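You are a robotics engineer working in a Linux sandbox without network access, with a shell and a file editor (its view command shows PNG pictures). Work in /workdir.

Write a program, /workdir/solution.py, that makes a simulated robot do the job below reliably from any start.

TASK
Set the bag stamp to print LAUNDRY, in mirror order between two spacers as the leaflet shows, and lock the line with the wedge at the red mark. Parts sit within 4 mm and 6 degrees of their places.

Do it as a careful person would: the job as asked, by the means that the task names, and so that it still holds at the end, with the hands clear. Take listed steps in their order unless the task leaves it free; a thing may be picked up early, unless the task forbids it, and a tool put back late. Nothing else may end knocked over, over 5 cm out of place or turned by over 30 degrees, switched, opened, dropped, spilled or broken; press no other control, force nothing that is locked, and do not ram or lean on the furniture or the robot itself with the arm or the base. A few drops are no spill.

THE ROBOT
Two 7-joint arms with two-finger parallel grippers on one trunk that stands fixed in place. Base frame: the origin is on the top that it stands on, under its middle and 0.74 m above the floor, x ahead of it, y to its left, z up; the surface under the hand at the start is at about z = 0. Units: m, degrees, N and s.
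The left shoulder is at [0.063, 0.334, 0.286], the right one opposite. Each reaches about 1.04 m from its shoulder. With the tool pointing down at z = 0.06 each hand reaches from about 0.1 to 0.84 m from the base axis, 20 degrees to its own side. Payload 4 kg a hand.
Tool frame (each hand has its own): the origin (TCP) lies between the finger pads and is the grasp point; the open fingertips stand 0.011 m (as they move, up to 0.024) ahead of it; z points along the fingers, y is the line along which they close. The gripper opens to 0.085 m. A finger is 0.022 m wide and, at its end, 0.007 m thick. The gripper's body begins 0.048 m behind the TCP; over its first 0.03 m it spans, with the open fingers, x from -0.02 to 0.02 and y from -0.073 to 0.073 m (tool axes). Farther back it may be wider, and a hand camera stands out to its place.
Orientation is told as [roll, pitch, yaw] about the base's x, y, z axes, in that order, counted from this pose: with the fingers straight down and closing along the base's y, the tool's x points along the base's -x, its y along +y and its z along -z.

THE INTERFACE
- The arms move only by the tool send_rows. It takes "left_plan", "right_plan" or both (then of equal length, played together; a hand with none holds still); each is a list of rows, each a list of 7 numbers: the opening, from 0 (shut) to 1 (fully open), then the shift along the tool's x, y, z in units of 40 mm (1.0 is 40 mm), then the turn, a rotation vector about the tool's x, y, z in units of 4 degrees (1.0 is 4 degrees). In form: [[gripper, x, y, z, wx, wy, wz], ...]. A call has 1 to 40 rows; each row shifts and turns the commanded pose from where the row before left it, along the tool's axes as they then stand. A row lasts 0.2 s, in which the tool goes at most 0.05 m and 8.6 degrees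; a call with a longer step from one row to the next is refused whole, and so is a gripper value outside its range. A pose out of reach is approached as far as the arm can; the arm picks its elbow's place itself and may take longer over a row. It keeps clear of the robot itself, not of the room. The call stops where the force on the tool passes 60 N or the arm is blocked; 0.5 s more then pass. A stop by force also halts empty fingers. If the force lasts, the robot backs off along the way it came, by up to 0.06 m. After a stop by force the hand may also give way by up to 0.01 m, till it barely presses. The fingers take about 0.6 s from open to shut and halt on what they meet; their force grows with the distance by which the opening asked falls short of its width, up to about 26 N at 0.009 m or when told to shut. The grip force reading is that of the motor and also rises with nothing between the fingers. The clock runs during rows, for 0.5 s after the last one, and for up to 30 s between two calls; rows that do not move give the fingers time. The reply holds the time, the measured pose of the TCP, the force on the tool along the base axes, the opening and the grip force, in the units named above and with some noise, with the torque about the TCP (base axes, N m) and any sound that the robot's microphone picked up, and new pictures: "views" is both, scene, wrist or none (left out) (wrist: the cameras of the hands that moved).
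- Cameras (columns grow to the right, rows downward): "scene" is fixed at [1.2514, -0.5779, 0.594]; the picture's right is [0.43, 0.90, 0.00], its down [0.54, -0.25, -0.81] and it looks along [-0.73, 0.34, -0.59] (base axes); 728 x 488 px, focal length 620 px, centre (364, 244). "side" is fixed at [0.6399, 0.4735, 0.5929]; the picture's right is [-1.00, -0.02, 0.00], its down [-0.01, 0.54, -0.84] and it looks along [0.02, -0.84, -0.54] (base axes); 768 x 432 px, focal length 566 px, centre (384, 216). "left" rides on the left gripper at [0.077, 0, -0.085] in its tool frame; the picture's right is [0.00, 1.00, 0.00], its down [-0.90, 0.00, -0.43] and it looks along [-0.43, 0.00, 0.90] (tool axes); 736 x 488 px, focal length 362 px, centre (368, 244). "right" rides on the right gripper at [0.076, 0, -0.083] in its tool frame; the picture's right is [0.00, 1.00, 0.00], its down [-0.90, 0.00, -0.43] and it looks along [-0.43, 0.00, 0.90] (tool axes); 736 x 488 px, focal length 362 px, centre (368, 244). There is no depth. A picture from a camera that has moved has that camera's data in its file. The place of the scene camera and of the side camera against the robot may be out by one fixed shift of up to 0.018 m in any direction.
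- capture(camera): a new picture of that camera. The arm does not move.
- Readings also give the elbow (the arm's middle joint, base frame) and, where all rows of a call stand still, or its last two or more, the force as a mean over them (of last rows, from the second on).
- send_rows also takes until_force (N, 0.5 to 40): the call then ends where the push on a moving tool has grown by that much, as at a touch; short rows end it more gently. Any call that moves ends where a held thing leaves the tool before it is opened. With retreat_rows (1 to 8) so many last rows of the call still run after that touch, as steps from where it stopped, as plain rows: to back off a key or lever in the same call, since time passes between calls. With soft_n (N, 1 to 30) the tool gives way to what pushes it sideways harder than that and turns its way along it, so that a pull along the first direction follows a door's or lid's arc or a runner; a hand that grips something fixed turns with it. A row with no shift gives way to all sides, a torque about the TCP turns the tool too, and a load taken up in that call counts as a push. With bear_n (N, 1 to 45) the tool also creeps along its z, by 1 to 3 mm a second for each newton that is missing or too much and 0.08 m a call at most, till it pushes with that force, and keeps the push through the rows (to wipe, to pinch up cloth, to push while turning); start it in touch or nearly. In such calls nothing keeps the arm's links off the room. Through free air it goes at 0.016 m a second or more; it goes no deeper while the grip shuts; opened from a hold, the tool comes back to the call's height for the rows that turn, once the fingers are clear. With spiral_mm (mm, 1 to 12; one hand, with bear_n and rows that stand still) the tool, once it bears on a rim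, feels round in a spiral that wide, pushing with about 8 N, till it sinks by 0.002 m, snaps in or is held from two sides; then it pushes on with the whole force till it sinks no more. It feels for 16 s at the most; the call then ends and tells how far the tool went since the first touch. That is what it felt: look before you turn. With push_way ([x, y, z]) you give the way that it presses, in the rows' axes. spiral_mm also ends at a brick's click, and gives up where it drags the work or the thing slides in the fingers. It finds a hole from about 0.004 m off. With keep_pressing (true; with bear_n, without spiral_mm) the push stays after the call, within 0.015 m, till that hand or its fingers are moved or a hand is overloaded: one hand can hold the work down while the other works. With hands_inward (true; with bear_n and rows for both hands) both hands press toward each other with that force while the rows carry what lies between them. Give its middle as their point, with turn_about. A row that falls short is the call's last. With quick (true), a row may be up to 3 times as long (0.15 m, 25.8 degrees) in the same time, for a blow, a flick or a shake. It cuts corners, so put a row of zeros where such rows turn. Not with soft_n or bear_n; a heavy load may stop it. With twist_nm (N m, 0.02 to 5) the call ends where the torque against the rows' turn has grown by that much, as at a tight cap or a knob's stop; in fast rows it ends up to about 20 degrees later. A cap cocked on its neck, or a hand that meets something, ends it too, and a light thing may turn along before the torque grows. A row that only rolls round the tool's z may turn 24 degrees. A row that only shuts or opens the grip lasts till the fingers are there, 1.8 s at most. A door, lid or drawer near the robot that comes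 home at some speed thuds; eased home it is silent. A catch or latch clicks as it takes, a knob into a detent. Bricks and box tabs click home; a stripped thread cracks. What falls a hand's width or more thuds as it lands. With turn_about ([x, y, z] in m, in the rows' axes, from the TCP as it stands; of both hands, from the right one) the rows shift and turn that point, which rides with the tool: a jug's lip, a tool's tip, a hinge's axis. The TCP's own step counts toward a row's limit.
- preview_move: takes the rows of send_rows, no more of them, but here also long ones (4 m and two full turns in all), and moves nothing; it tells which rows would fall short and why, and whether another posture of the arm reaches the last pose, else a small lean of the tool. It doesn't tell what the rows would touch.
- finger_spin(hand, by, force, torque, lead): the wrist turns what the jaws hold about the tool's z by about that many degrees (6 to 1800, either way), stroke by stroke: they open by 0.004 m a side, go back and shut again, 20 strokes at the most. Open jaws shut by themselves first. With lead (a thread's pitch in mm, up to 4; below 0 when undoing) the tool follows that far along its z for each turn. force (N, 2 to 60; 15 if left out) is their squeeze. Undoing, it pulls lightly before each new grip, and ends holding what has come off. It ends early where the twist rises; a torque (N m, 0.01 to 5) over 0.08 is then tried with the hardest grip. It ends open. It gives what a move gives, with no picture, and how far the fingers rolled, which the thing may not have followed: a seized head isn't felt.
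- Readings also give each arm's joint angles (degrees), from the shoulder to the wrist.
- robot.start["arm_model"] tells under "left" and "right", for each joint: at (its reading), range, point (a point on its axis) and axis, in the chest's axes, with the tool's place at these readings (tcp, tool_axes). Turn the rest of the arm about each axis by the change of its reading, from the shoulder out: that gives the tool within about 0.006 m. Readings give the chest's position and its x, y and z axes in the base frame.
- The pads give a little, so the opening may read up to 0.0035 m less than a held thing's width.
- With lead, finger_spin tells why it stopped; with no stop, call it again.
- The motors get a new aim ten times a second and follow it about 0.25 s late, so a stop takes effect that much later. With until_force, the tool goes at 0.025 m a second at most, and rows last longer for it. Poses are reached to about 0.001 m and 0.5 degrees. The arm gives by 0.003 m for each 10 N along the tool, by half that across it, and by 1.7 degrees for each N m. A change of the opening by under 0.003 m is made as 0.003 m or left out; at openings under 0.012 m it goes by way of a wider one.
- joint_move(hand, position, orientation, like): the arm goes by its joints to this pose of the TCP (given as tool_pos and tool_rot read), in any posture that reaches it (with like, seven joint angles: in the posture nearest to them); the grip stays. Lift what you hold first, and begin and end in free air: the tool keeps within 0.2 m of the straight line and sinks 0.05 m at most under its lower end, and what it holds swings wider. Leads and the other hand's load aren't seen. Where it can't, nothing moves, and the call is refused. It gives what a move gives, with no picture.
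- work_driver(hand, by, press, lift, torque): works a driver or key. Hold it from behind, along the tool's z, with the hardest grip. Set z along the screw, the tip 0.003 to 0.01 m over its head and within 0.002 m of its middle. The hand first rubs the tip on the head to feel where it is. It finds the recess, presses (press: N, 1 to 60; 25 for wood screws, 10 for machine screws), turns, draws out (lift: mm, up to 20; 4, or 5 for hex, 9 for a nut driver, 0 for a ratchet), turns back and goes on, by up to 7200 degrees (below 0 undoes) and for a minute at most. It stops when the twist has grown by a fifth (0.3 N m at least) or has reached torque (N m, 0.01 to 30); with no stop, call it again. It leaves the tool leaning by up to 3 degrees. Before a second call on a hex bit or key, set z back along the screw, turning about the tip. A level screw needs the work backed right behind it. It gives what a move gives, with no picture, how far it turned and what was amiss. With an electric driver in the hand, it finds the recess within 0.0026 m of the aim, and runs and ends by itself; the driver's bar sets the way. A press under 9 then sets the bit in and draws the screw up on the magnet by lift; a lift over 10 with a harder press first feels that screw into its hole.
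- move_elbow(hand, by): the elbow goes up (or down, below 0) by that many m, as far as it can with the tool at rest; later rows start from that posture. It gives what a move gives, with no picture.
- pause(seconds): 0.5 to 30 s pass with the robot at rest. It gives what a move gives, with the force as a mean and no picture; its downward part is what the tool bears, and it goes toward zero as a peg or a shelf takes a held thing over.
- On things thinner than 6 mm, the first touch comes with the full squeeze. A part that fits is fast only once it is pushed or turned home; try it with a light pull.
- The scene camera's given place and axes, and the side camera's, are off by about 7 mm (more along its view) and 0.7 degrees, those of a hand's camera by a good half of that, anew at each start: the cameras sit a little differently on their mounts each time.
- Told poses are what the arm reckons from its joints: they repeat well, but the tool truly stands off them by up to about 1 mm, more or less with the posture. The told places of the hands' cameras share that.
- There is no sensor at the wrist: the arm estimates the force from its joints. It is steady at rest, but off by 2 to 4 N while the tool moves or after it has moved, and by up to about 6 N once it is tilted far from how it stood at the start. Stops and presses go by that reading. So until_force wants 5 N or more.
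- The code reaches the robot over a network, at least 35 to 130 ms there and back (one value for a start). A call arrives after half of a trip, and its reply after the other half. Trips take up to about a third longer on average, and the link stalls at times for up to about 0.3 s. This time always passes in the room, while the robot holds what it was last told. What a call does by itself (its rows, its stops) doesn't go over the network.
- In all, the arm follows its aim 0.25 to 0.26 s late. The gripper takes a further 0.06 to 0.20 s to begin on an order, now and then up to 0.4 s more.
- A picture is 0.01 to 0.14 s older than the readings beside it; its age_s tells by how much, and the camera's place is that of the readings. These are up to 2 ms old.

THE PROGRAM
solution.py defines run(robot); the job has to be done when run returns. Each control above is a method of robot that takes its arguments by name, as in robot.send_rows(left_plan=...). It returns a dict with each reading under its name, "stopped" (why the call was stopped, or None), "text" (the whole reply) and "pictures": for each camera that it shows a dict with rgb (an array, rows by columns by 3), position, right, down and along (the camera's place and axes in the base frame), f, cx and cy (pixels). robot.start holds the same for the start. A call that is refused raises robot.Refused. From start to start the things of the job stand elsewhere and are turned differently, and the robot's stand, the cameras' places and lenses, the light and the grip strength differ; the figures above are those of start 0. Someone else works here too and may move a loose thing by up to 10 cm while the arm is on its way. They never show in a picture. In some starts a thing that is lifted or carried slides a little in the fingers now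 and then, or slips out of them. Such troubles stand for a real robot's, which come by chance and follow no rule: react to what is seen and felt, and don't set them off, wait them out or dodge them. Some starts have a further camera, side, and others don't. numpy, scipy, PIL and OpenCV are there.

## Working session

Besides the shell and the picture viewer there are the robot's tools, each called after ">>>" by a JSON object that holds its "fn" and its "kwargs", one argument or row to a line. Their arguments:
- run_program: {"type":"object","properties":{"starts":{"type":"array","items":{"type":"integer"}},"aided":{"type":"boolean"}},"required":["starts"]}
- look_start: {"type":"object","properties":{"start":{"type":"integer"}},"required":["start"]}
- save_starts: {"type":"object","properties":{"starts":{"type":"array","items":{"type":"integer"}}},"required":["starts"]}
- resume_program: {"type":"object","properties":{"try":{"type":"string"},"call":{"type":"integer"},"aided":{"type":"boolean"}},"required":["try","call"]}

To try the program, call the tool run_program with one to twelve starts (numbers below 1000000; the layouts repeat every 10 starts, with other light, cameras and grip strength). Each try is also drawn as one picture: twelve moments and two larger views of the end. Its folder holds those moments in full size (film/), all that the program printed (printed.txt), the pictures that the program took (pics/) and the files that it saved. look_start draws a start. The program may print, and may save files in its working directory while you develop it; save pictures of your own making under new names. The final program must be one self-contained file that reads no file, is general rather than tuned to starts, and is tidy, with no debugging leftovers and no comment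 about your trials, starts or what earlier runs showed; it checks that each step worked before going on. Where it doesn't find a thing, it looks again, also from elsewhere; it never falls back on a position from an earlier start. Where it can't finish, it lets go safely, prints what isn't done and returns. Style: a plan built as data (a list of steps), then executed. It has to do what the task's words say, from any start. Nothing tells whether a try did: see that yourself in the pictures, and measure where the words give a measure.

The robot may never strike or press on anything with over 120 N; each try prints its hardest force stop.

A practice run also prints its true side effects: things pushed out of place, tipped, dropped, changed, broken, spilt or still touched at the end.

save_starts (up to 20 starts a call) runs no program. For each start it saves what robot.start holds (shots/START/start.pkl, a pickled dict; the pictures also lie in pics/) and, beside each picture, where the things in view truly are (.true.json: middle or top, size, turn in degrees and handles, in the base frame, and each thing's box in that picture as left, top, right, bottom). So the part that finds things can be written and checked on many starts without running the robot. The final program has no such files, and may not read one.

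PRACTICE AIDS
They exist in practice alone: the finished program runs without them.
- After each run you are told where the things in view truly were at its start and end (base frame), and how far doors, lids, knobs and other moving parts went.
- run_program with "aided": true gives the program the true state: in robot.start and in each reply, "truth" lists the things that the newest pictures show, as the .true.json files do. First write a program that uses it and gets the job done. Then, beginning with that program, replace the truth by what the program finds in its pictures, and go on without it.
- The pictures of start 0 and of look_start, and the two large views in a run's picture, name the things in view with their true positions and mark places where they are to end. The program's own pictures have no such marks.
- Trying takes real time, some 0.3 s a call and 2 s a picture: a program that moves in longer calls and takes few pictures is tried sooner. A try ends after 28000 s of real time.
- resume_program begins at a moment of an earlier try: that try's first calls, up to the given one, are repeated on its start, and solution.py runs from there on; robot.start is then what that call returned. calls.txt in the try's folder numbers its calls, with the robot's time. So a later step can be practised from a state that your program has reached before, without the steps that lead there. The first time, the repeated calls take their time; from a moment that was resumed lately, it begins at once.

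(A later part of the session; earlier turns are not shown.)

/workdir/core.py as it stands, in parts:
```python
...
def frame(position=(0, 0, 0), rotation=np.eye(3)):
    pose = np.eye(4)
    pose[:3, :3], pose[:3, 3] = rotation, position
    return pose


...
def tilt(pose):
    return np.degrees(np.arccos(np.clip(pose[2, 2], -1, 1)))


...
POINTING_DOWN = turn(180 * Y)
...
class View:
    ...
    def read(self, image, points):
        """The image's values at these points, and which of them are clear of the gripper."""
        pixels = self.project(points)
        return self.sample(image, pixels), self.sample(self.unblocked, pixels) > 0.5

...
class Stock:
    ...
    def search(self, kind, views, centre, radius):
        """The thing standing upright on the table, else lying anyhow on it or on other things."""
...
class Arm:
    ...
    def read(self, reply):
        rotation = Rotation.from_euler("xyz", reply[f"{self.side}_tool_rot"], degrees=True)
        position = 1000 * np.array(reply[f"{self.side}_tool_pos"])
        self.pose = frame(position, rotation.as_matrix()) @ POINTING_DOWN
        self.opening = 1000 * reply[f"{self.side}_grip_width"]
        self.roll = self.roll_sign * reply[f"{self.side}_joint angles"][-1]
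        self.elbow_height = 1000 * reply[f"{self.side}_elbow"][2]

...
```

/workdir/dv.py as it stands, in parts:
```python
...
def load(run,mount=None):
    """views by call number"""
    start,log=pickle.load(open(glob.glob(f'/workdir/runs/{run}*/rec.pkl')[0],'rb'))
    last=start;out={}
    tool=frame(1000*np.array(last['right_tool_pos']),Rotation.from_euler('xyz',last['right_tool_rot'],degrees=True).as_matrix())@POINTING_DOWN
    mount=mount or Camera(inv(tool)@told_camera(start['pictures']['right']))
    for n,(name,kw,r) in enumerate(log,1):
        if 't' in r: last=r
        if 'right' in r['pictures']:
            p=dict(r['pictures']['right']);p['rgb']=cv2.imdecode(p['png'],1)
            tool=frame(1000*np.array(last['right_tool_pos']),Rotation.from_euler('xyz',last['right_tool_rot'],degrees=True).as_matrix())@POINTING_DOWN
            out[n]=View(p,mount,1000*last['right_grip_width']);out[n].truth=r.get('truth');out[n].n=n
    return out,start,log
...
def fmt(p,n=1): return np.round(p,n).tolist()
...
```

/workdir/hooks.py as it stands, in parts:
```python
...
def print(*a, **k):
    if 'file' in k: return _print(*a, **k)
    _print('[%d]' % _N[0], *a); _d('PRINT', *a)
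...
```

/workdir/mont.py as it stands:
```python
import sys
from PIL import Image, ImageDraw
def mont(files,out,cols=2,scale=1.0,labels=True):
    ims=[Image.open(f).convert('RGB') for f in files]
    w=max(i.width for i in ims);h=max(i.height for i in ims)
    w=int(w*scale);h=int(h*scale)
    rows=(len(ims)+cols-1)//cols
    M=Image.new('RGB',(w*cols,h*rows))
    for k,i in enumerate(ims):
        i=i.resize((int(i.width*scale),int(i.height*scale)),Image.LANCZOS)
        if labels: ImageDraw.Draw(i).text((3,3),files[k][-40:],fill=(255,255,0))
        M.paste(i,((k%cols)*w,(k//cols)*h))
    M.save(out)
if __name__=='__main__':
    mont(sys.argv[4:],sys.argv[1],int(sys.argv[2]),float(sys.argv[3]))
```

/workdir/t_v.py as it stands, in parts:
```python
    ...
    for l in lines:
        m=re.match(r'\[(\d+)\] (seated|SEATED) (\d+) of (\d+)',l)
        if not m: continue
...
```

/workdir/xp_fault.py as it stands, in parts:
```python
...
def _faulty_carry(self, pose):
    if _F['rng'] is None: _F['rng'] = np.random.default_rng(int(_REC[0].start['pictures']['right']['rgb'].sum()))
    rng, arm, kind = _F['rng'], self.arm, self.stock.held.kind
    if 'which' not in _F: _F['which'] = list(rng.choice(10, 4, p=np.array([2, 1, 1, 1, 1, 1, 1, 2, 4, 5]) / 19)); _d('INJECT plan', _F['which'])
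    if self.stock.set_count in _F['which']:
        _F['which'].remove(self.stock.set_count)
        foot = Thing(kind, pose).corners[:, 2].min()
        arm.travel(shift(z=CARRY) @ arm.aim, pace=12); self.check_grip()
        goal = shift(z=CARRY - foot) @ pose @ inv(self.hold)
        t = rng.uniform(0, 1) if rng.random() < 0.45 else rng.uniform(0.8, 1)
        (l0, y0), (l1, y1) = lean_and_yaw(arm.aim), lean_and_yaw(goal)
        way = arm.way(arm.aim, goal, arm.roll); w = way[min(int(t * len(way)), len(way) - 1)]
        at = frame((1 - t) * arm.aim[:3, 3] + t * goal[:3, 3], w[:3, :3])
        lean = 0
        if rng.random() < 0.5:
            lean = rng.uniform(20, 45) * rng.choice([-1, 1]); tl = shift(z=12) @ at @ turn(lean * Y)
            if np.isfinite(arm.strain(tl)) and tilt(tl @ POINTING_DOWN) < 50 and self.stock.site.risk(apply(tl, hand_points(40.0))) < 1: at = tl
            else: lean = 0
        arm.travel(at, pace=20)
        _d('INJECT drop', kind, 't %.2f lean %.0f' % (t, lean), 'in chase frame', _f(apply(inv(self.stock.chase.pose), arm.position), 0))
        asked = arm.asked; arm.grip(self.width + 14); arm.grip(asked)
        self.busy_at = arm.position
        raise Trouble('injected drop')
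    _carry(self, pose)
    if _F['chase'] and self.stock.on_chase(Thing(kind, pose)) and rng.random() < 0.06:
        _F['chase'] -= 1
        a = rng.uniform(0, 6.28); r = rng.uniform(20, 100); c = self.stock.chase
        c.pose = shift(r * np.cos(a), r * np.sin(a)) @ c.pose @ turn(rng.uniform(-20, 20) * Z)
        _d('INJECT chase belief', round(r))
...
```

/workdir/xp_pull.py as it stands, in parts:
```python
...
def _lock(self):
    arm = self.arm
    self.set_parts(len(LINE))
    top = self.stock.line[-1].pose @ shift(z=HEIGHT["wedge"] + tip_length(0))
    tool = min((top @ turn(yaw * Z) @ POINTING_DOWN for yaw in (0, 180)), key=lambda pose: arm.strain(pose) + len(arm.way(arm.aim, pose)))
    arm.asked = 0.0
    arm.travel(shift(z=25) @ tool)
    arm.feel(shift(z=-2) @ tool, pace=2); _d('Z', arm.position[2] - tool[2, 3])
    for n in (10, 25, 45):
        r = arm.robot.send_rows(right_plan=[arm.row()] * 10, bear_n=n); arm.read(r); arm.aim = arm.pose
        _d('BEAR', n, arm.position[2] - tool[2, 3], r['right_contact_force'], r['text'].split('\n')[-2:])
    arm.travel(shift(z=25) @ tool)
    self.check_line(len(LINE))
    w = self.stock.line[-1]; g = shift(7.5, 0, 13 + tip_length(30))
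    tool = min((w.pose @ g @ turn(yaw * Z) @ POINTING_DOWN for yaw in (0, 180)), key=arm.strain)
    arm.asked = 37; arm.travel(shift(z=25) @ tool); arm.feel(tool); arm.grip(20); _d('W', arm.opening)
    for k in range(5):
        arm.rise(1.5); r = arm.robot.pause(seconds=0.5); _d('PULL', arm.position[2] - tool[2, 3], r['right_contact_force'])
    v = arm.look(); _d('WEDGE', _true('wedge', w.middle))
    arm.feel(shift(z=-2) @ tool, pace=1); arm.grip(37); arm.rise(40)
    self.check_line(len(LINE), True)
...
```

>>> {"fn": "run_program", "kwargs": {
  "starts": [410,521,632,743,854,965,1076,1187,1298,1309,2415,3522],
  "aided": false
}}

```text
start 410: the program ran to its end; ended at 443 s after 325 calls; force stops 0; side effects: none; picture: runs/022_start410/film.png
truly, at the start (base frame, m): stamp chase middle [0.55, -0.392, 0.011], turned -22.0 degrees; spacer block middle [0.477, -0.029, 0.011], turned 73.0 degrees; letter y block middle [0.77, -0.418, 0.014], turned -40.0 degrees; letter r block middle [0.71, -0.228, 0.014], turned -7.0 degrees; letter d block middle [0.359, -0.216, 0.014], turned -103.0 degrees; letter n block middle [0.843, -0.449, 0.014], turned 130.0 degrees; letter u block middle [0.451, -0.25, 0.014], turned 107.0 degrees; letter a block middle [0.423, -0.297, 0.014], turned 45.0 degrees; letter l block middle [0.807, -0.342, 0.014], turned -131.0 degrees; spacer block middle [0.462, -0.087, 0.011], turned 20.0 degrees; locking wedge middle [0.69, -0.344, 0.012], turned -141.0 degrees; letter p block middle [0.496, -0.149, 0.014], turned 135.0 degrees; leaflet middle [0.378, -0.549, 0.133], turned 131.0 degrees; letter t block middle [0.657, -0.31, 0.014], turned -45.0 degrees; letter v block middle [0.734, -0.281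, 0.014], turned 135.0 degrees; leaflet middle [0.218, -0.743, 0.133], turned -45.0 degrees
truly, at the end (base frame, m): stamp chase middle [0.55, -0.392, 0.011], turned -22.0 degrees; spacer block middle [0.622, -0.421, 0.021], turned -22.0 degrees; letter y block middle [0.485, -0.365, 0.024], turned -22.0 degrees; letter r block middle [0.506, -0.374, 0.024], turned -22.0 degrees; letter d block middle [0.525, -0.381, 0.024], turned -22.0 degrees; letter n block middle [0.545, -0.39, 0.024], turned 158.0 degrees; letter u block middle [0.566, -0.398, 0.024], turned -22.0 degrees; letter a block middle [0.588, -0.406, 0.024], turned -22.0 degrees; letter l block middle [0.607, -0.414, 0.024], turned -22.0 degrees; spacer block middle [0.467, -0.358, 0.021], turned -22.0 degrees; locking wedge middle [0.634, -0.425, 0.022], turned 158.0 degrees; letter t block middle [0.657, -0.31, 0.014], turned -45.0 degrees; letter v block middle [0.734, -0.281, 0.014], turned 135.0 degrees; leaflet middle [0.378, -0.549, 0.133], turned 131.0 degrees; letter p block middle [0.496, -0.149, 0.014], turned 135.0 degrees; teal t-shirt middle [0.126, 0.14, 0.025], its own corners (two of the hem, then the upper outer ends) [[0.145, 0.192, 0.006], [0.127, 0.133, 0.005], [0.059, 0.161, 0.004], [0.238, 0.09, 0.005]], the middle of its top edge [0.119, 0.083, 0.005], 22% lying open
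The stamp is set to print LAUNDRY and locked.

start 521: the program ran to its end; ended at 1435 s after 555 calls; force stops 0; side effects: type on the floor; picture: runs/022_start521/film.png
truly, at the start (base frame, m): stamp chase middle [0.505, -0.309, 0.011], turned 113.0 degrees; spacer block middle [0.611, -0.165, 0.011], turned 62.0 degrees; letter y block middle [0.345, -0.208, 0.014], turned -121.0 degrees; letter r block middle [0.815, -0.471, 0.014], turned -31.0 degrees; letter d block middle [0.565, -0.099, 0.014], turned 168.0 degrees; letter n block middle [0.763, -0.333, 0.014], turned -26.0 degrees; letter u block middle [0.617, -0.232, 0.014], turned 16.0 degrees; letter a block middle [0.707, -0.391, 0.014], turned 24.0 degrees; letter l block middle [0.688, -0.497, 0.014], turned -16.0 degrees; spacer block middle [0.595, -0.438, 0.011], turned 4.0 degrees; locking wedge middle [0.415, -0.133, 0.012], turned 153.0 degrees; leaflet middle [0.355, -0.564, 0.133], turned 135.0 degrees; letter p block middle [0.496, -0.149, 0.014], turned 135.0 degrees; letter t block middle [0.657, -0.31, 0.014], turned -45.0 degrees; leaflet middle [0.219, -0.743, 0.133], turned -45.0 degrees; letter v block middle [0.734, -0.281, 0.014], turned 135.0 degrees
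truly, at the end (base frame, m): stamp chase middle [0.505, -0.309, 0.011], turned 113.0 degrees; spacer block middle [0.401, 0.199, -0.733], turned -152.0 degrees; letter y block middle [0.345, -0.208, 0.014], turned -121.0 degrees; letter r block middle [0.815, -0.471, 0.014], turned -31.0 degrees; letter d block middle [0.565, -0.099, 0.014], turned 168.0 degrees; letter n block middle [0.763, -0.333, 0.014], turned -26.0 degrees; letter u block middle [0.617, -0.232, 0.014], turned 16.0 degrees; letter a block middle [0.707, -0.391, 0.014], turned 24.0 degrees; letter l block middle [0.688, -0.497, 0.014], turned -16.0 degrees; spacer block middle [0.595, -0.438, 0.011], turned 4.0 degrees; locking wedge middle [0.415, -0.133, 0.012], turned 153.0 degrees; letter v block middle [0.734, -0.281, 0.014], turned 135.0 degrees; letter t block middle [0.657, -0.31, 0.014], turned -45.0 degrees; letter p block middle [0.496, -0.149, 0.014], turned 135.0 degrees; teal t-shirt middle [0.126, 0.14, 0.025], its own corners (two of the hem, then the upper outer ends) [[0.145, 0.192, 0.006], [0.127, 0.133, 0.005], [0.059, 0.161, 0.004], [0.238, 0.09, 0.005]], the middle of its top edge [0.119, 0.083, 0.005], 22% lying open
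Looking again: the hand was stopped on its way, or lost what it held.
Looking again: the spacer is nowhere to be seen.
Looking again: the spacer is nowhere to be seen.
Looking again: the spacer is nowhere to be seen.
Looking again: the spacer is nowhere to be seen.
Looking again: the spacer is nowhere to be seen.
Looking again: the spacer is nowhere to be seen.
Looking again: the spacer is nowhere to be seen.
Looking again: the spacer is nowhere to be seen.
Looking again: the spacer is nowhere to be seen.
Stopped: 10 attempts did not work. Not done: set the spacer, set the Y, set the R, set the D, set the N, set the U, set the A, set the L, set the spacer, set the wedge, lock the line.

start 632: the program ran to its end; ended at 436 s after 303 calls; force stops 0; side effects: none; picture: runs/022_start632/film.png
truly, at the start (base frame, m): stamp chase middle [0.438, -0.28, 0.011], turned -84.0 degrees; spacer block middle [0.516, -0.021, 0.011], turned -26.0 degrees; letter y block middle [0.676, -0.466, 0.014], turned 132.0 degrees; letter r block middle [0.819, -0.364, 0.014], turned 173.0 degrees; letter d block middle [0.324, -0.125, 0.014], turned -172.0 degrees; letter n block middle [0.797, -0.299, 0.014], turned -127.0 degrees; letter u block middle [0.434, -0.076, 0.014], turned -126.0 degrees; letter a block middle [0.534, -0.074, 0.014], turned 26.0 degrees; letter l block middle [0.723, -0.388, 0.014], turned -179.0 degrees; spacer block middle [0.603, -0.122, 0.011], turned -109.0 degrees; locking wedge middle [0.609, -0.183, 0.012], turned 70.0 degrees; leaflet middle [0.333, -0.527, 0.133], turned 129.0 degrees; letter p block middle [0.496, -0.149, 0.014], turned 135.0 degrees; letter t block middle [0.657, -0.31, 0.014], turned -45.0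 degrees; leaflet middle [0.219, -0.743, 0.133], turned -45.0 degrees; teal t-shirt middle [0.126, 0.14, 0.025], its own corners (two of the hem, then the upper outer ends) [[0.145, 0.192, 0.006], [0.127, 0.133, 0.005], [0.059, 0.161, 0.004], [0.238, 0.09, 0.005]], the middle of its top edge [0.119, 0.083, 0.005], 22% lying open
truly, at the end (base frame, m): stamp chase middle [0.438, -0.28, 0.011], turned -84.0 degrees; spacer block middle [0.447, -0.356, 0.021], turned 96.0 degrees; letter y block middle [0.431, -0.21, 0.024], turned -84.0 degrees; letter r block middle [0.433, -0.232, 0.024], turned -84.0 degrees; letter d block middle [0.436, -0.252, 0.024], turned -84.0 degrees; letter n block middle [0.438, -0.274, 0.024], turned -84.0 degrees; letter u block middle [0.44, -0.297, 0.024], turned -84.0 degrees; letter a block middle [0.443, -0.319, 0.024], turned -84.0 degrees; letter l block middle [0.445, -0.34, 0.024], turned -84.0 degrees; spacer block middle [0.429, -0.19, 0.021], turned -84.0 degrees; locking wedge middle [0.448, -0.369, 0.022], turned 96.0 degrees; letter p block middle [0.496, -0.149, 0.014], turned 135.0 degrees; leaflet middle [0.333, -0.527, 0.133], turned 129.0 degrees; letter t block middle [0.657, -0.31, 0.014], turned -45.0 degrees; letter v block middle [0.734, -0.281, 0.014], turned 135.0 degrees; teal t-shirt middle [0.126, 0.14, 0.025], its own corners (two of the hem, then the upper outer ends) [[0.145, 0.192, 0.006], [0.127, 0.133, 0.005], [0.059, 0.161, 0.004], [0.238, 0.09, 0.005]], the middle of its top edge [0.119, 0.083, 0.005], 22% lying open
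The stamp is set to print LAUNDRY and locked.

start 743: the program ran to its end; ended at 412 s after 283 calls; force stops 0; side effects: none; picture: runs/022_start743/film.png
truly, at the start (base frame, m): stamp chase middle [0.469, -0.278, 0.011], turned 157.0 degrees; spacer block middle [0.513, -0.047, 0.011], turned 134.0 degrees; letter y block middle [0.399, -0.119, 0.014], turned -169.0 degrees; letter r block middle [0.798, -0.299, 0.014], turned 117.0 degrees; letter d block middle [0.638, -0.133, 0.014], turned 68.0 degrees; letter n block middle [0.72, -0.404, 0.014], turned 57.0 degrees; letter u block middle [0.477, 0.013, 0.014], turned -150.0 degrees; letter a block middle [0.635, -0.365, 0.014], turned -60.0 degrees; letter l block middle [0.674, -0.189, 0.014], turned -28.0 degrees; spacer block middle [0.485, -0.085, 0.011], turned -140.0 degrees; locking wedge middle [0.567, -0.388, 0.012], turned 128.0 degrees; leaflet middle [0.378, -0.51, 0.133], turned 126.0 degrees; letter p block middle [0.496, -0.149, 0.014], turned 135.0 degrees; letter t block middle [0.657, -0.31, 0.014], turned -45.0 degrees; letter v block middle [0.734, -0.281, 0.014], turned 135.0 degrees; teal t-shirt middle [0.126, 0.14, 0.025], its own corners (two of the hem, then the upper outer ends) [[0.145, 0.192, 0.006], [0.127, 0.133, 0.005], [0.059, 0.161, 0.004], [0.238, 0.09, 0.005]], the middle of its top edge [0.119, 0.083, 0.005], 22% lying open
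truly, at the end (base frame, m): stamp chase middle [0.469, -0.278, 0.011], turned 157.0 degrees; spacer block middle [0.398, -0.248, 0.021], turned 157.0 degrees; letter y block middle [0.534, -0.305, 0.024], turned 157.0 degrees; letter r block middle [0.513, -0.297, 0.024], turned 157.0 degrees; letter d block middle [0.495, -0.289, 0.024], turned 157.0 degrees; letter n block middle [0.474, -0.28, 0.024], turned 157.0 degrees; letter u block middle [0.454, -0.271, 0.024], turned 157.0 degrees; letter a block middle [0.432, -0.263, 0.024], turned 157.0 degrees; letter l block middle [0.413, -0.254, 0.024], turned 157.0 degrees; spacer block middle [0.552, -0.313, 0.021], turned 157.0 degrees; locking wedge middle [0.386, -0.243, 0.022], turned 157.0 degrees; letter p block middle [0.496, -0.149, 0.014], turned 135.0 degrees; leaflet middle [0.378, -0.51, 0.133], turned 126.0 degrees; letter t block middle [0.657, -0.31, 0.014], turned -45.0 degrees; letter v block middle [0.734, -0.281, 0.014], turned 135.0 degrees; teal t-shirt middle [0.126, 0.14, 0.025], its own corners (two of the hem, then the upper outer ends) [[0.145, 0.192, 0.006], [0.127, 0.133, 0.005], [0.059, 0.161, 0.004], [0.238, 0.09, 0.005]], the middle of its top edge [0.119, 0.083, 0.005], 22% lying open
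The stamp is set to print LAUNDRY and locked.

start 854: the program ran to its end; ended at 415 s after 305 calls; force stops 0; side effects: none; picture: runs/022_start854/film.png
truly, at the start (base frame, m): stamp chase middle [0.487, -0.29, 0.011], turned -58.0 degrees; spacer block middle [0.621, -0.132, 0.011], turned -34.0 degrees; letter y block middle [0.679, -0.441, 0.014], turned -25.0 degrees; letter r block middle [0.773, -0.247, 0.014], turned -138.0 degrees; letter d block middle [0.519, -0.077, 0.014], turned 86.0 degrees; letter n block middle [0.643, -0.395, 0.014], turned 45.0 degrees; letter u block middle [0.376, -0.182, 0.014], turned 63.0 degrees; letter a block middle [0.697, -0.382, 0.014], turned 26.0 degrees; letter l block middle [0.767, -0.412, 0.014], turned 96.0 degrees; spacer block middle [0.349, -0.131, 0.011], turned -4.0 degrees; locking wedge middle [0.579, -0.413, 0.012], turned 7.0 degrees; leaflet middle [0.376, -0.5, 0.133], turned 139.0 degrees; letter p block middle [0.496, -0.149, 0.014], turned 135.0 degrees; leaflet middle [0.219, -0.743, 0.133], turned -45.0 degrees; letter t block middle [0.657, -0.31, 0.014], turned -45.0 degrees; letter v block middle [0.734, -0.281, 0.014], turned 135.0 degrees
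truly, at the end (base frame, m): stamp chase middle [0.487, -0.29, 0.011], turned -58.0 degrees; spacer block middle [0.528, -0.356, 0.021], turned -58.0 degrees; letter y block middle [0.45, -0.23, 0.024], turned -58.0 degrees; letter r block middle [0.461, -0.25, 0.024], turned -58.0 degrees; letter d block middle [0.472, -0.267, 0.024], turned -58.0 degrees; letter n block middle [0.484, -0.286, 0.024], turned 122.0 degrees; letter u block middle [0.496, -0.305, 0.024], turned -58.0 degrees; letter a block middle [0.508, -0.324, 0.024], turned -58.0 degrees; letter l block middle [0.519, -0.342, 0.024], turned -58.0 degrees; spacer block middle [0.439, -0.214, 0.021], turned -58.0 degrees; locking wedge middle [0.534, -0.367, 0.022], turned -58.0 degrees; letter p block middle [0.496, -0.149, 0.014], turned 135.0 degrees; letter t block middle [0.657, -0.31, 0.014], turned -45.0 degrees; leaflet middle [0.376, -0.5, 0.133], turned 139.0 degrees; letter v block middle [0.734, -0.281, 0.014], turned 135.0 degrees; teal t-shirt middle [0.126, 0.14, 0.025], its own corners (two of the hem, then the upper outer ends) [[0.145, 0.192, 0.006], [0.127, 0.133, 0.005], [0.059, 0.161, 0.004], [0.238, 0.09, 0.005]], the middle of its top edge [0.119, 0.083, 0.005], 22% lying open
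The stamp is set to print LAUNDRY and locked.

start 965: the program ran to its end; ended at 478 s after 337 calls; force stops 0; side effects: none; picture: runs/022_start965/film.png
truly, at the start (base frame, m): stamp chase middle [0.467, -0.316, 0.011], turned 163.0 degrees; spacer block middle [0.363, -0.08, 0.011], turned 73.0 degrees; letter y block middle [0.46, -0.115, 0.014], turned -23.0 degrees; letter r block middle [0.898, -0.458, 0.014], turned 47.0 degrees; letter d block middle [0.445, -0.033, 0.014], turned -125.0 degrees; letter n block middle [0.688, -0.362, 0.014], turned 88.0 degrees; letter u block middle [0.502, -0.085, 0.014], turned 68.0 degrees; letter a block middle [0.608, -0.124, 0.014], turned 134.0 degrees; letter l block middle [0.754, -0.497, 0.014], turned 35.0 degrees; spacer block middle [0.796, -0.309, 0.011], turned -13.0 degrees; locking wedge middle [0.326, -0.245, 0.012], turned 55.0 degrees; leaflet middle [0.371, -0.55, 0.133], turned 143.0 degrees; letter p block middle [0.496, -0.149, 0.014], turned 135.0 degrees; letter t block middle [0.657, -0.31, 0.014], turned -45.0 degrees; leaflet middle [0.218, -0.743, 0.133], turned -45.0 degrees; letter v block middle [0.734, -0.281, 0.014], turned 135.0 degrees
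truly, at the end (base frame, m): stamp chase middle [0.467, -0.316, 0.011], turned 163.0 degrees; spacer block middle [0.553, -0.342, 0.021], turned -17.0 degrees; letter y block middle [0.534, -0.337, 0.024], turned 163.0 degrees; letter r block middle [0.513, -0.33, 0.024], turned 163.0 degrees; letter d block middle [0.493, -0.324, 0.024], turned 163.0 degrees; letter n block middle [0.472, -0.317, 0.024], turned 163.0 degrees; letter u block middle [0.451, -0.31, 0.024], turned 163.0 degrees; letter a block middle [0.429, -0.303, 0.024], turned 163.0 degrees; letter l block middle [0.409, -0.297, 0.024], turned 163.0 degrees; spacer block middle [0.393, -0.292, 0.021], turned -17.0 degrees; locking wedge middle [0.38, -0.289, 0.022], turned -17.0 degrees; letter p block middle [0.496, -0.149, 0.014], turned 135.0 degrees; letter t block middle [0.657, -0.31, 0.014], turned -45.0 degrees; leaflet middle [0.371, -0.55, 0.133], turned 143.0 degrees; letter v block middle [0.734, -0.281, 0.014], turned 135.0 degrees; teal t-shirt middle [0.126, 0.14, 0.025], its own corners (two of the hem, then the upper outer ends) [[0.145, 0.192, 0.006], [0.127, 0.133, 0.005], [0.059, 0.161, 0.004], [0.238, 0.09, 0.005]], the middle of its top edge [0.119, 0.083, 0.005], 22% lying open
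Looking again: the R is not where it was.
The stamp is set to print LAUNDRY and locked.

start 1076: the program ran to its end; ended at 452 s after 303 calls; force stops 0; side effects: none; picture: runs/022_start1076/film.png
truly, at the start (base frame, m): stamp chase middle [0.481, -0.325, 0.011], turned -84.0 degrees; spacer block middle [0.349, -0.253, 0.011], turned 154.0 degrees; letter y block middle [0.811, -0.45, 0.014], turned -140.0 degrees; letter r block middle [0.676, -0.382, 0.014], turned -6.0 degrees; letter d block middle [0.392, -0.136, 0.014], turned -121.0 degrees; letter n block middle [0.591, -0.433, 0.014], turned -127.0 degrees; letter u block middle [0.64, -0.214, 0.014], turned -64.0 degrees; letter a block middle [0.684, -0.17, 0.014], turned 12.0 degrees; letter l block middle [0.698, -0.446, 0.014], turned 89.0 degrees; spacer block middle [0.453, -0.057, 0.011], turned 23.0 degrees; locking wedge middle [0.569, -0.091, 0.012], turned 20.0 degrees; leaflet middle [0.364, -0.538, 0.133], turned 134.0 degrees; letter p block middle [0.496, -0.149, 0.014], turned 135.0 degrees; teal t-shirt middle [0.126, 0.14, 0.025], its own corners (two of the hem, then the upper outer ends) [[0.145, 0.192, 0.006], [0.127, 0.133, 0.005], [0.059, 0.161, 0.004], [0.238, 0.09, 0.005]], the middle of its top edge [0.119, 0.083, 0.005], 22% lying open; letter t block middle [0.657, -0.31, 0.014], turned -45.0 degrees; leaflet middle [0.219, -0.743, 0.133], turned -45.0 degrees
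truly, at the end (base frame, m): stamp chase middle [0.481, -0.325, 0.011], turned -84.0 degrees; spacer block middle [0.489, -0.401, 0.021], turned 96.0 degrees; letter y block middle [0.474, -0.255, 0.024], turned -84.0 degrees; letter r block middle [0.476, -0.277, 0.024], turned -84.0 degrees; letter d block middle [0.478, -0.297, 0.024], turned -84.0 degrees; letter n block middle [0.48, -0.319, 0.024], turned -84.0 degrees; letter u block middle [0.483, -0.342, 0.024], turned -84.0 degrees; letter a block middle [0.485, -0.365, 0.024], turned -84.0 degrees; letter l block middle [0.487, -0.385, 0.024], turned -84.0 degrees; spacer block middle [0.472, -0.235, 0.021], turned -84.0 degrees; locking wedge middle [0.49, -0.415, 0.022], turned 96.0 degrees; leaflet middle [0.364, -0.538, 0.133], turned 134.0 degrees; letter t block middle [0.657, -0.31, 0.014], turned -45.0 degrees; letter p block middle [0.496, -0.149, 0.014], turned 135.0 degrees; letter v block middle [0.734, -0.281, 0.014], turned 135.0 degrees; teal t-shirt middle [0.126, 0.14, 0.025], its own corners (two of the hem, then the upper outer ends) [[0.145, 0.192, 0.006], [0.127, 0.133, 0.005], [0.059, 0.161, 0.004], [0.238, 0.09, 0.005]], the middle of its top edge [0.119, 0.083, 0.005], 22% lying open
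Looking again: the hand was stopped on its way, or lost what it held.
The stamp is set to print LAUNDRY and locked.

start 1187: the program ran to its end; ended at 409 s after 275 calls; force stops 0; side effects: none; picture: runs/022_start1187/film.png
truly, at the start (base frame, m): stamp chase middle [0.505, -0.331, 0.011], turned 146.0 degrees; spacer block middle [0.541, -0.057, 0.011], turned 94.0 degrees; letter y block middle [0.652, -0.223, 0.014], turned -176.0 degrees; letter r block middle [0.724, -0.236, 0.014], turned 132.0 degrees; letter d block middle [0.385, -0.147, 0.014], turned 11.0 degrees; letter n block middle [0.716, -0.403, 0.014], turned 104.0 degrees; letter u block middle [0.597, -0.162, 0.014], turned 29.0 degrees; letter a block middle [0.615, -0.291, 0.014], turned 123.0 degrees; letter l block middle [0.559, -0.115, 0.014], turned 33.0 degrees; spacer block middle [0.3, -0.189, 0.011], turned 79.0 degrees; locking wedge middle [0.42, -0.056, 0.012], turned 126.0 degrees; leaflet middle [0.404, -0.548, 0.133], turned 139.0 degrees; letter p block middle [0.496, -0.149, 0.014], turned 135.0 degrees; letter t block middle [0.657, -0.31, 0.014], turned -45.0 degrees; letter v block middle [0.734, -0.281, 0.014], turned 135.0 degrees
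truly, at the end (base frame, m): stamp chase middle [0.505, -0.331, 0.011], turned 146.0 degrees; spacer block middle [0.58, -0.381, 0.021], turned -34.0 degrees; letter y block middle [0.564, -0.371, 0.024], turned 146.0 degrees; letter r block middle [0.545, -0.358, 0.024], turned 146.0 degrees; letter d block middle [0.528, -0.346, 0.024], turned 146.0 degrees; letter n block middle [0.51, -0.334, 0.024], turned 146.0 degrees; letter u block middle [0.491, -0.322, 0.024], turned 146.0 degrees; letter a block middle [0.472, -0.309, 0.024], turned 146.0 degrees; letter l block middle [0.455, -0.297, 0.024], turned 146.0 degrees; spacer block middle [0.441, -0.289, 0.021], turned 146.0 degrees; locking wedge middle [0.431, -0.282, 0.022], turned 146.0 degrees; letter t block middle [0.657, -0.31, 0.014], turned -45.0 degrees; letter p block middle [0.496, -0.149, 0.014], turned 135.0 degrees; leaflet middle [0.404, -0.548, 0.133], turned 139.0 degrees; letter v block middle [0.734, -0.281, 0.014], turned 135.0 degrees; teal t-shirt middle [0.126, 0.14, 0.025], its own corners (two of the hem, then the upper outer ends) [[0.145, 0.192, 0.006], [0.127, 0.133, 0.005], [0.059, 0.161, 0.004], [0.238, 0.09, 0.005]], the middle of its top edge [0.119, 0.083, 0.005], 22% lying open
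The stamp is set to print LAUNDRY and locked.

start 1298: the program ran to its end; ended at 394 s after 284 calls; force stops 0; side effects: none; picture: runs/022_start1298/film.png
truly, at the start (base frame, m): stamp chase middle [0.509, -0.321, 0.011], turned 152.0 degrees; spacer block middle [0.546, -0.16, 0.011], turned -82.0 degrees; letter y block middle [0.595, -0.261, 0.014], turned 103.0 degrees; letter r block middle [0.753, -0.368, 0.014], turned -114.0 degrees; letter d block middle [0.396, -0.097, 0.014], turned -69.0 degrees; letter n block middle [0.63, -0.42, 0.014], turned -75.0 degrees; letter u block middle [0.51, -0.007, 0.014], turned -143.0 degrees; letter a block middle [0.361, -0.181, 0.014], turned -48.0 degrees; letter l block middle [0.878, -0.432, 0.014], turned 177.0 degrees; spacer block middle [0.701, -0.338, 0.011], turned 97.0 degrees; locking wedge middle [0.615, -0.109, 0.012], turned -50.0 degrees; leaflet middle [0.392, -0.529, 0.133], turned 147.0 degrees; leaflet middle [0.219, -0.743, 0.133], turned -45.0 degrees; letter t block middle [0.657, -0.31, 0.014], turned -45.0 degrees; letter p block middle [0.496, -0.149, 0.014], turned 135.0 degrees; letter v block middle [0.734, -0.281, 0.014], turned 135.0 degrees
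truly, at the end (base frame, m): stamp chase middle [0.509, -0.321, 0.011], turned 152.0 degrees; spacer block middle [0.441, -0.285, 0.021], turned 152.0 degrees; letter y block middle [0.572, -0.353, 0.024], turned 152.0 degrees; letter r block middle [0.552, -0.343, 0.024], turned 152.0 degrees; letter d block middle [0.534, -0.333, 0.024], turned 152.0 degrees; letter n block middle [0.514, -0.323, 0.024], turned -28.0 degrees; letter u block middle [0.494, -0.312, 0.024], turned 152.0 degrees; letter a block middle [0.474, -0.302, 0.024], turned 152.0 degrees; letter l block middle [0.456, -0.292, 0.024], turned 152.0 degrees; spacer block middle [0.589, -0.362, 0.021], turned 152.0 degrees; locking wedge middle [0.43, -0.278, 0.022], turned -28.0 degrees; letter p block middle [0.496, -0.149, 0.014], turned 135.0 degrees; letter t block middle [0.657, -0.31, 0.014], turned -45.0 degrees; leaflet middle [0.392, -0.529, 0.133], turned 147.0 degrees; letter v block middle [0.734, -0.281, 0.014], turned 135.0 degrees; teal t-shirt middle [0.126, 0.14, 0.025], its own corners (two of the hem, then the upper outer ends) [[0.145, 0.192, 0.006], [0.127, 0.133, 0.005], [0.059, 0.161, 0.004], [0.238, 0.09, 0.005]], the middle of its top edge [0.119, 0.083, 0.005], 22% lying open
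The stamp is set to print LAUNDRY and locked.

start 1309: the program ran to its end; ended at 387 s after 268 calls; force stops 0; side effects: none; picture: runs/022_start1309/film.png
truly, at the start (base frame, m): stamp chase middle [0.506, -0.294, 0.011], turned 135.0 degrees; spacer block middle [0.416, -0.128, 0.011], turned 0.0 degrees; letter y block middle [0.632, -0.435, 0.014], turned -67.0 degrees; letter r block middle [0.666, -0.383, 0.014], turned -167.0 degrees; letter d block middle [0.473, -0.102, 0.014], turned 58.0 degrees; letter n block middle [0.757, -0.343, 0.014], turned -76.0 degrees; letter u block middle [0.347, -0.134, 0.014], turned -11.0 degrees; letter a block middle [0.601, -0.274, 0.014], turned 166.0 degrees; letter l block middle [0.656, -0.179, 0.014], turned -3.0 degrees; spacer block middle [0.475, -0.023, 0.011], turned 33.0 degrees; locking wedge middle [0.614, -0.2, 0.012], turned 32.0 degrees; leaflet middle [0.395, -0.493, 0.133], turned 143.0 degrees; letter p block middle [0.496, -0.149, 0.014], turned 135.0 degrees; teal t-shirt middle [0.126, 0.14, 0.025], its own corners (two of the hem, then the upper outer ends) [[0.145, 0.192, 0.006], [0.127, 0.133, 0.005], [0.059, 0.161, 0.004], [0.238, 0.09, 0.005]], the middle of its top edge [0.119, 0.083, 0.005], 22% lying open; leaflet middle [0.219, -0.743, 0.133], turned -45.0 degrees; letter t block middle [0.657, -0.31, 0.014], turned -45.0 degrees
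truly, at the end (base frame, m): stamp chase middle [0.506, -0.294, 0.011], turned 135.0 degrees; spacer block middle [0.569, -0.358, 0.021], turned -45.0 degrees; letter y block middle [0.556, -0.344, 0.024], turned 135.0 degrees; letter r block middle [0.54, -0.328, 0.024], turned 135.0 degrees; letter d block middle [0.526, -0.313, 0.024], turned 135.0 degrees; letter n block middle [0.51, -0.297, 0.024], turned -45.0 degrees; letter u block middle [0.495, -0.282, 0.024], turned 135.0 degrees; letter a block middle [0.478, -0.265, 0.024], turned 135.0 degrees; letter l block middle [0.464, -0.25, 0.024], turned 135.0 degrees; spacer block middle [0.452, -0.239, 0.021], turned -45.0 degrees; locking wedge middle [0.443, -0.229, 0.022], turned -45.0 degrees; letter p block middle [0.496, -0.149, 0.014], turned 135.0 degrees; letter t block middle [0.657, -0.31, 0.014], turned -45.0 degrees; leaflet middle [0.395, -0.493, 0.133], turned 143.0 degrees; letter v block middle [0.734, -0.281, 0.014], turned 135.0 degrees; teal t-shirt middle [0.126, 0.14, 0.025], its own corners (two of the hem, then the upper outer ends) [[0.145, 0.192, 0.006], [0.127, 0.133, 0.005], [0.059, 0.161, 0.004], [0.238, 0.09, 0.005]], the middle of its top edge [0.119, 0.083, 0.005], 22% lying open
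The stamp is set to print LAUNDRY and locked.

start 2415: the program ran to its end; ended at 453 s after 320 calls; force stops 0; side effects: none; picture: runs/022_start2415/film.png
truly, at the start (base frame, m): stamp chase middle [0.467, -0.316, 0.011], turned 163.0 degrees; spacer block middle [0.363, -0.08, 0.011], turned 73.0 degrees; letter y block middle [0.46, -0.114, 0.014], turned -23.0 degrees; letter r block middle [0.899, -0.458, 0.014], turned 47.0 degrees; letter d block middle [0.445, -0.033, 0.014], turned -125.0 degrees; letter n block middle [0.688, -0.362, 0.014], turned 88.0 degrees; letter u block middle [0.502, -0.084, 0.014], turned 68.0 degrees; letter a block middle [0.608, -0.124, 0.014], turned 134.0 degrees; letter l block middle [0.754, -0.497, 0.014], turned 35.0 degrees; spacer block middle [0.796, -0.309, 0.011], turned -13.0 degrees; locking wedge middle [0.326, -0.245, 0.012], turned 55.0 degrees; leaflet middle [0.371, -0.55, 0.133], turned 143.0 degrees; letter p block middle [0.496, -0.149, 0.014], turned 135.0 degrees; letter t block middle [0.657, -0.31, 0.014], turned -45.0 degrees; letter v block middle [0.734, -0.281, 0.014], turned 135.0 degrees
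truly, at the end (base frame, m): stamp chase middle [0.467, -0.316, 0.011], turned 163.0 degrees; spacer block middle [0.553, -0.342, 0.021], turned -17.0 degrees; letter y block middle [0.534, -0.337, 0.024], turned 163.0 degrees; letter r block middle [0.513, -0.33, 0.024], turned 163.0 degrees; letter d block middle [0.493, -0.324, 0.024], turned 163.0 degrees; letter n block middle [0.472, -0.317, 0.024], turned 163.0 degrees; letter u block middle [0.451, -0.311, 0.024], turned 163.0 degrees; letter a block middle [0.429, -0.304, 0.024], turned 163.0 degrees; letter l block middle [0.409, -0.297, 0.024], turned 163.0 degrees; spacer block middle [0.393, -0.293, 0.021], turned -17.0 degrees; locking wedge middle [0.38, -0.288, 0.022], turned -18.0 degrees; letter p block middle [0.496, -0.149, 0.014], turned 135.0 degrees; leaflet middle [0.371, -0.55, 0.133], turned 143.0 degrees; letter t block middle [0.657, -0.31, 0.014], turned -45.0 degrees; letter v block middle [0.734, -0.281, 0.014], turned 135.0 degrees; teal t-shirt middle [0.126, 0.14, 0.025], its own corners (two of the hem, then the upper outer ends) [[0.145, 0.192, 0.006], [0.127, 0.133, 0.005], [0.059, 0.161, 0.004], [0.238, 0.09, 0.005]], the middle of its top edge [0.119, 0.083, 0.005], 22% lying open
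The stamp is set to print LAUNDRY and locked.

start 3522: the program ran to its end; ended at 433 s after 296 calls; force stops 0; side effects: none; picture: runs/022_start3522/film.png
truly, at the start (base frame, m): stamp chase middle [0.438, -0.28, 0.011], turned -84.0 degrees; spacer block middle [0.516, -0.021, 0.011], turned -26.0 degrees; letter y block middle [0.676, -0.466, 0.014], turned 132.0 degrees; letter r block middle [0.819, -0.364, 0.014], turned 173.0 degrees; letter d block middle [0.324, -0.125, 0.014], turned -172.0 degrees; letter n block middle [0.797, -0.299, 0.014], turned -127.0 degrees; letter u block middle [0.434, -0.076, 0.014], turned -126.0 degrees; letter a block middle [0.534, -0.074, 0.014], turned 26.0 degrees; letter l block middle [0.723, -0.388, 0.014], turned -179.0 degrees; spacer block middle [0.603, -0.122, 0.011], turned -109.0 degrees; locking wedge middle [0.609, -0.183, 0.012], turned 70.0 degrees; leaflet middle [0.333, -0.527, 0.133], turned 129.0 degrees; letter p block middle [0.496, -0.149, 0.014], turned 135.0 degrees; letter t block middle [0.657, -0.31, 0.014], turned -45.0 degrees; leaflet middle [0.219, -0.743, 0.133], turned -45.0 degrees; letter v block middle [0.734, -0.281, 0.014], turned 135.0 degrees
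truly, at the end (base frame, m): stamp chase middle [0.438, -0.28, 0.011], turned -84.0 degrees; spacer block middle [0.447, -0.357, 0.021], turned -84.0 degrees; letter y block middle [0.43, -0.21, 0.024], turned -84.0 degrees; letter r block middle [0.433, -0.232, 0.024], turned -84.0 degrees; letter d block middle [0.435, -0.252, 0.024], turned -84.0 degrees; letter n block middle [0.437, -0.274, 0.024], turned -84.0 degrees; letter u block middle [0.44, -0.297, 0.024], turned -84.0 degrees; letter a block middle [0.443, -0.32, 0.024], turned -84.0 degrees; letter l block middle [0.445, -0.34, 0.024], turned -84.0 degrees; spacer block middle [0.428, -0.19, 0.021], turned -84.0 degrees; locking wedge middle [0.448, -0.371, 0.022], turned 96.0 degrees; letter p block middle [0.496, -0.149, 0.014], turned 135.0 degrees; leaflet middle [0.333, -0.527, 0.133], turned 129.0 degrees; letter t block middle [0.657, -0.31, 0.014], turned -45.0 degrees; letter v block middle [0.734, -0.281, 0.014], turned 135.0 degrees; teal t-shirt middle [0.126, 0.14, 0.025], its own corners (two of the hem, then the upper outer ends) [[0.145, 0.192, 0.006], [0.127, 0.133, 0.005], [0.059, 0.161, 0.004], [0.238, 0.09, 0.005]], the middle of its top edge [0.119, 0.083, 0.005], 22% lying open
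The stamp is set to print LAUNDRY and locked.
```

```bash
cd /workdir && sed -n 30,62p runs/022_start521/calls.txt | tr '\n' ';'; P=runs/022_start521/pics; ls $P/*_right.png | xargs -n1 basename | cut -c1-3 | head -24 | tr '\n' ' '; F=$(ls $P/*_right.png | sed -n '12,17p'); for f in $F; do echo; cat ${f%.png}.json | cut -c1-150; done; python mont.py v/m521.png 3 0.66 $F
```

```text
30 60.8 s send_rows;31 60.9 s capture;32 63.9 s send_rows;33 64.6 s send_rows;34 64.7 s capture;35 70.1 s send_rows;36 73.1 s send_rows;37 73.9 s send_rows;38 74.0 s capture;39 74.8 s send_rows;40 77.1 s send_rows;41 78.3 s send_rows;42 79.8 s send_rows;43 81.1 s send_rows;44 81.8 s send_rows;45 84.8 s send_rows;46 85.6 s send_rows;47 85.7 s capture;48 88.7 s send_rows;49 89.4 s send_rows;50 89.5 s capture;51 92.5 s send_rows;52 93.3 s send_rows;53 93.3 s capture;54 96.3 s send_rows;55 97.1 s send_rows;56 97.2 s capture;57 122.7 s send_rows;58 123.5 s send_rows;59 123.5 s capture;60 125.9 s send_rows;61 127.5 s send_rows;62 127.5 s capture;000 007 011 014 019 023 026 030 033 037 040 045 056 059 063 066 070 073 077 081 085 088 094 098 
{"position": [0.6498, -0.0934, 0.1637], "right": [0.8858, -0.4643, 0.0011], "down": [-0.4201, -0.8005, 0.4275], "along": [-0.1975, -0.3791, -0.904], "

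{"position": [0.5174, -0.0866, 0.2149], "right": [0.6144, 0.7889, 0.0065], "down": [0.7106, -0.5569, 0.4302], "along": [0.343, -0.2597, -0.9028], "f":

{"position": [0.6797, -0.0584, 0.2141], "right": [0.8445, -0.5357, -0.0039], "down": [-0.4819, -0.7628, 0.4311], "along": [-0.2338, -0.3621, -0.9024],

{"position": [0.7158, -0.2268, 0.2152], "right": [-0.537, -0.8435, 0.0024], "down": [-0.7609, 0.4857, 0.4302], "along": [-0.3641, 0.2292, -0.9027], "f

{"position": [0.5567, -0.2688, 0.2149], "right": [-0.8848, 0.4658, -0.0037], "down": [0.4186, 0.7986, 0.4323], "along": [0.2044, 0.381, -0.9017], "f":

{"position": [0.5877, -0.5007, 0.375], "right": [-0.9838, 0.1793, 0.0026], "down": [0.1628, 0.8872, 0.4316], "along": [0.0751, 0.4251, -0.902], "f": 3
```

View /workdir/v/m521.png

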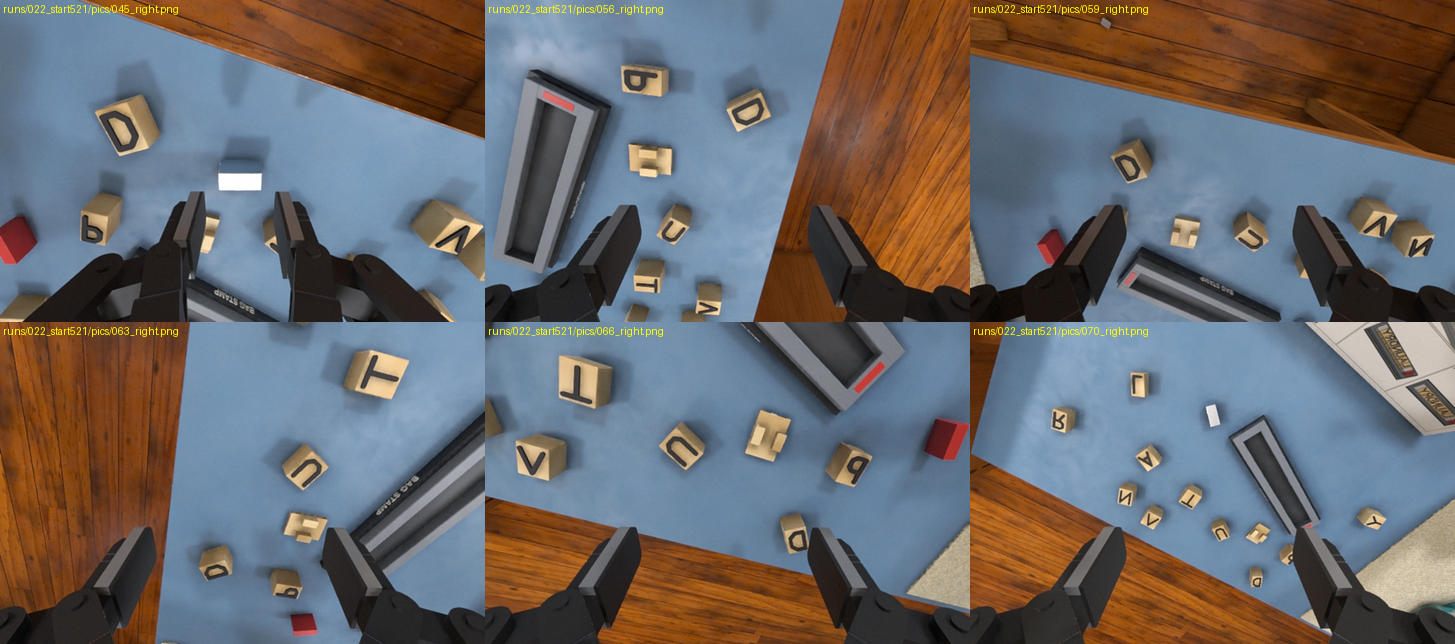

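```bash
cd /workdir && cat > /tmp/b.py <<'EOF'
import sys,glob,pickle,re; sys.path.insert(0,'/workdir')
from dv import *
def tool(r): return frame(1000*np.array(r['right_tool_pos']),Rotation.from_euler('xyz',r['right_tool_rot'],degrees=True).as_matrix())@POINTING_DOWN
for d in sorted(glob.glob('runs/0*/dbg.txt')):
    L=open(d).read().split('\n')
    ev=[(i,l) for i,l in enumerate(L) if 'held thing left' in l and 'STOPPED' in l or 'INJECT drop' in l]
    if not ev: continue
    st,log=pickle.load(open(d.replace('dbg.txt','rec.pkl'),'rb'))
    for i,l in ev:
        n=int(re.match(r'\[(\d+)\]',l).group(1))
        if 'INJECT' not in l and any('INJECT drop' in q for q in L[max(0,i-2):i]): continue
        pk=[q for q in L[:i] if ' PICK ' in q]
        if not pk: continue
        kind=pk[-1].split()[2]
        name,kw,r=log[n-1]; T=tool(r)
        prev=[q[2] for q in log[:n-1] if 't' in q[2]][-1]
        m=None
        for q in L[i:i+60]:
            if ' PICK ' in q: break
            m=re.search(r"\('%s', \[(.*?)\], (\d+)"%kind,q) if 'TAKE' in q else None
            if m: break
        if not m: print(d[5:17],n,kind,'?', 'INJ' if 'INJECT' in l else 'REAL'); continue
        p=np.array(eval(m.group(1))); dd=p-T[:3,3]; dd[2]=0
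        if 'INJECT' in l: print('INJ',kind,round(np.linalg.norm(dd)),m.group(2)); continue
        print(d[5:17],n,'REAL',kind,re.search(r'row \d+',l).group(0),'/',len(kw.get('right_plan',[])),'moved',fmt(T[:3,3]-tool(prev)[:3,3],0),'z',round(T[2,3]),'lean',round(tilt(T@POINTING_DOWN)),'| landed',round(np.linalg.norm(dd)),'base',fmt(dd[:2],0),'tool xy',fmt((dd@T[:3,:3])[:2],0),'tilt',m.group(2),'w',r['right_grip_width'])
    del log
EOF
python /tmp/b.py > /tmp/b.txt; grep -v "^INJ" /tmp/b.txt; grep "^INJ" /tmp/b.txt | awk '{print $3}' | sort -n | tr '\n' ' '
```

```text
008_start105 41 REAL spacer row 16 / 16 moved [183.0, -255.0, -1.0] z 79 lean 0 | landed 4 base [4.0, -1.0] tool xy [4.0, -1.0] tilt 0 w 0.0196
008_start105 173 REAL N row 3 / 12 moved [-41.0, 9.0, -0.0] z 80 lean 0 | landed 41 base [41.0, -1.0] tool xy [10.0, -40.0] tilt 0 w 0.0204
008_start105 363 REAL spacer row 4 / 4 moved [-0.0, 0.0, 43.0] z 79 lean 0 | landed 62 base [-61.0, -7.0] tool xy [-28.0, 55.0] tilt 90 w 0.0204
010_start102 252 REAL spacer row 3 / 9 moved [-10.0, -52.0, 0.0] z 79 lean 0 | landed 38 base [28.0, 26.0] tool xy [24.0, -29.0] tilt 90 w 0.0203
010_start106 195 REAL A row 9 / 16 moved [-101.0, -102.0, 0.0] z 80 lean 0 | landed 35 base [25.0, 25.0] tool xy [5.0, -35.0] tilt 0 w 0.0196
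011_start111 128 D ? INJ
011_start112 231 N ? INJ
011_start113 318 A ? INJ
011_start114 191 U ? INJ
012_start123 145 wedge ? REAL
015_start111 798 REAL L row 4 / 4 moved [0.0, -0.0, 43.0] z 74 lean 10 | landed 12 base [3.0, 12.0] tool xy [-11.0, 5.0] tilt 90 w 0.0085
015_start114 41 REAL spacer row 4 / 4 moved [-0.0, 0.0, 43.0] z 79 lean 0 | landed 41 base [18.0, 37.0] tool xy [15.0, -38.0] tilt 90 w 0.0203
015_start114 215 REAL Y row 12 / 12 moved [68.0, 65.0, -12.0] z 80 lean 33 | landed 94 base [56.0, 75.0] tool xy [-16.0, -77.0] tilt 90 w 0.0148
015_start114 376 REAL Y row 10 / 12 moved [-16.0, -5.0, 1.0] z 72 lean 41 | landed 70 base [-22.0, -66.0] tool xy [-6.0, 68.0] tilt 90 w 0.0143
015_start114 795 REAL Y row 4 / 10 moved [1.0, 0.0, -15.0] z 59 lean 10 | landed 55 base [23.0, -50.0] tool xy [-46.0, -28.0] tilt 90 w 0.0143
016_start111 110 REAL Y row 16 / 16 moved [-4.0, -145.0, -12.0] z 74 lean 19 | landed 51 base [-50.0, -5.0] tool xy [-22.0, 45.0] tilt 90 w 0.0148
016_start114 62 REAL Y row 4 / 4 moved [0.0, -0.0, 43.0] z 79 lean 0 | landed 1 base [-0.0, 1.0] tool xy [-1.0, -1.0] tilt 0 w 0.0195
016_start114 180 REAL N row 4 / 12 moved [-40.0, 26.0, -0.0] z 80 lean 0 | landed 43 base [35.0, -25.0] tool xy [-8.0, 42.0] tilt 0 w 0.02
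016_start128 67 REAL spacer row 1 / 1 moved [-0.0, 0.0, 0.0] z 69 lean 3 | landed 3 base [0.0, 3.0] tool xy [0.0, -3.0] tilt 90 w 0.0125
017_start130 122 REAL D row 5 / 5 moved [0.0, -0.0, 57.0] z 93 lean 0 | landed 10 base [-4.0, 10.0] tool xy [-9.0, 6.0] tilt 0 w 0.0201
020_start139 213 REAL L row 5 / 5 moved [0.0, -0.0, 57.0] z 94 lean 0 | landed 48 base [48.0, -6.0] tool xy [48.0, 4.0] tilt 90 w 0.0195
020_start145 268 REAL spacer row 5 / 5 moved [-0.0, 0.0, 57.0] z 94 lean 0 | landed 28 base [27.0, -7.0] tool xy [22.0, -17.0] tilt 90 w 0.02
020_start145 297 REAL spacer row 1 / 1 moved [0.0, -0.0, -0.0] z 85 lean 40 | landed 59 base [-6.0, -58.0] tool xy [-45.0, 8.0] tilt 90 w 0.0203
020_start145 355 REAL spacer row 5 / 5 moved [0.0, -0.0, 57.0] z 94 lean 0 | landed 45 base [-28.0, -35.0] tool xy [39.0, 23.0] tilt 90 w 0.0203
021_start132 245 REAL U row 5 / 12 moved [3.0, -74.0, -0.0] z 93 lean 1 | landed 48 base [-25.0, 40.0] tool xy [28.0, -39.0] tilt 0 w 0.0197
021_start132 270 REAL U row 5 / 5 moved [-1.0, -0.0, 57.0] z 94 lean 0 | landed 8 base [5.0, 6.0] tool xy [8.0, 2.0] tilt 0 w 0.0197
021_start145 485 REAL spacer row 5 / 5 moved [-0.0, 0.0, 58.0] z 85 lean 10 | landed 4 base [4.0, -1.0] tool xy [4.0, 0.0] tilt 0 w 0.0203
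1 2 3 3 5 6 6 7 7 8 9 9 9 10 11 11 13 13 13 13 13 14 14 15 15 15 16 16 16 18 19 19 20 22 23 24 25 26 27 28 29 36 37 37 39 39 40 41 44 44 46 47 48 53 53 58 59 62 64 65 73 73 73 75 78 79 79 92 100 100 102 105 114 118 122 127 130 131 142 143 148 
```

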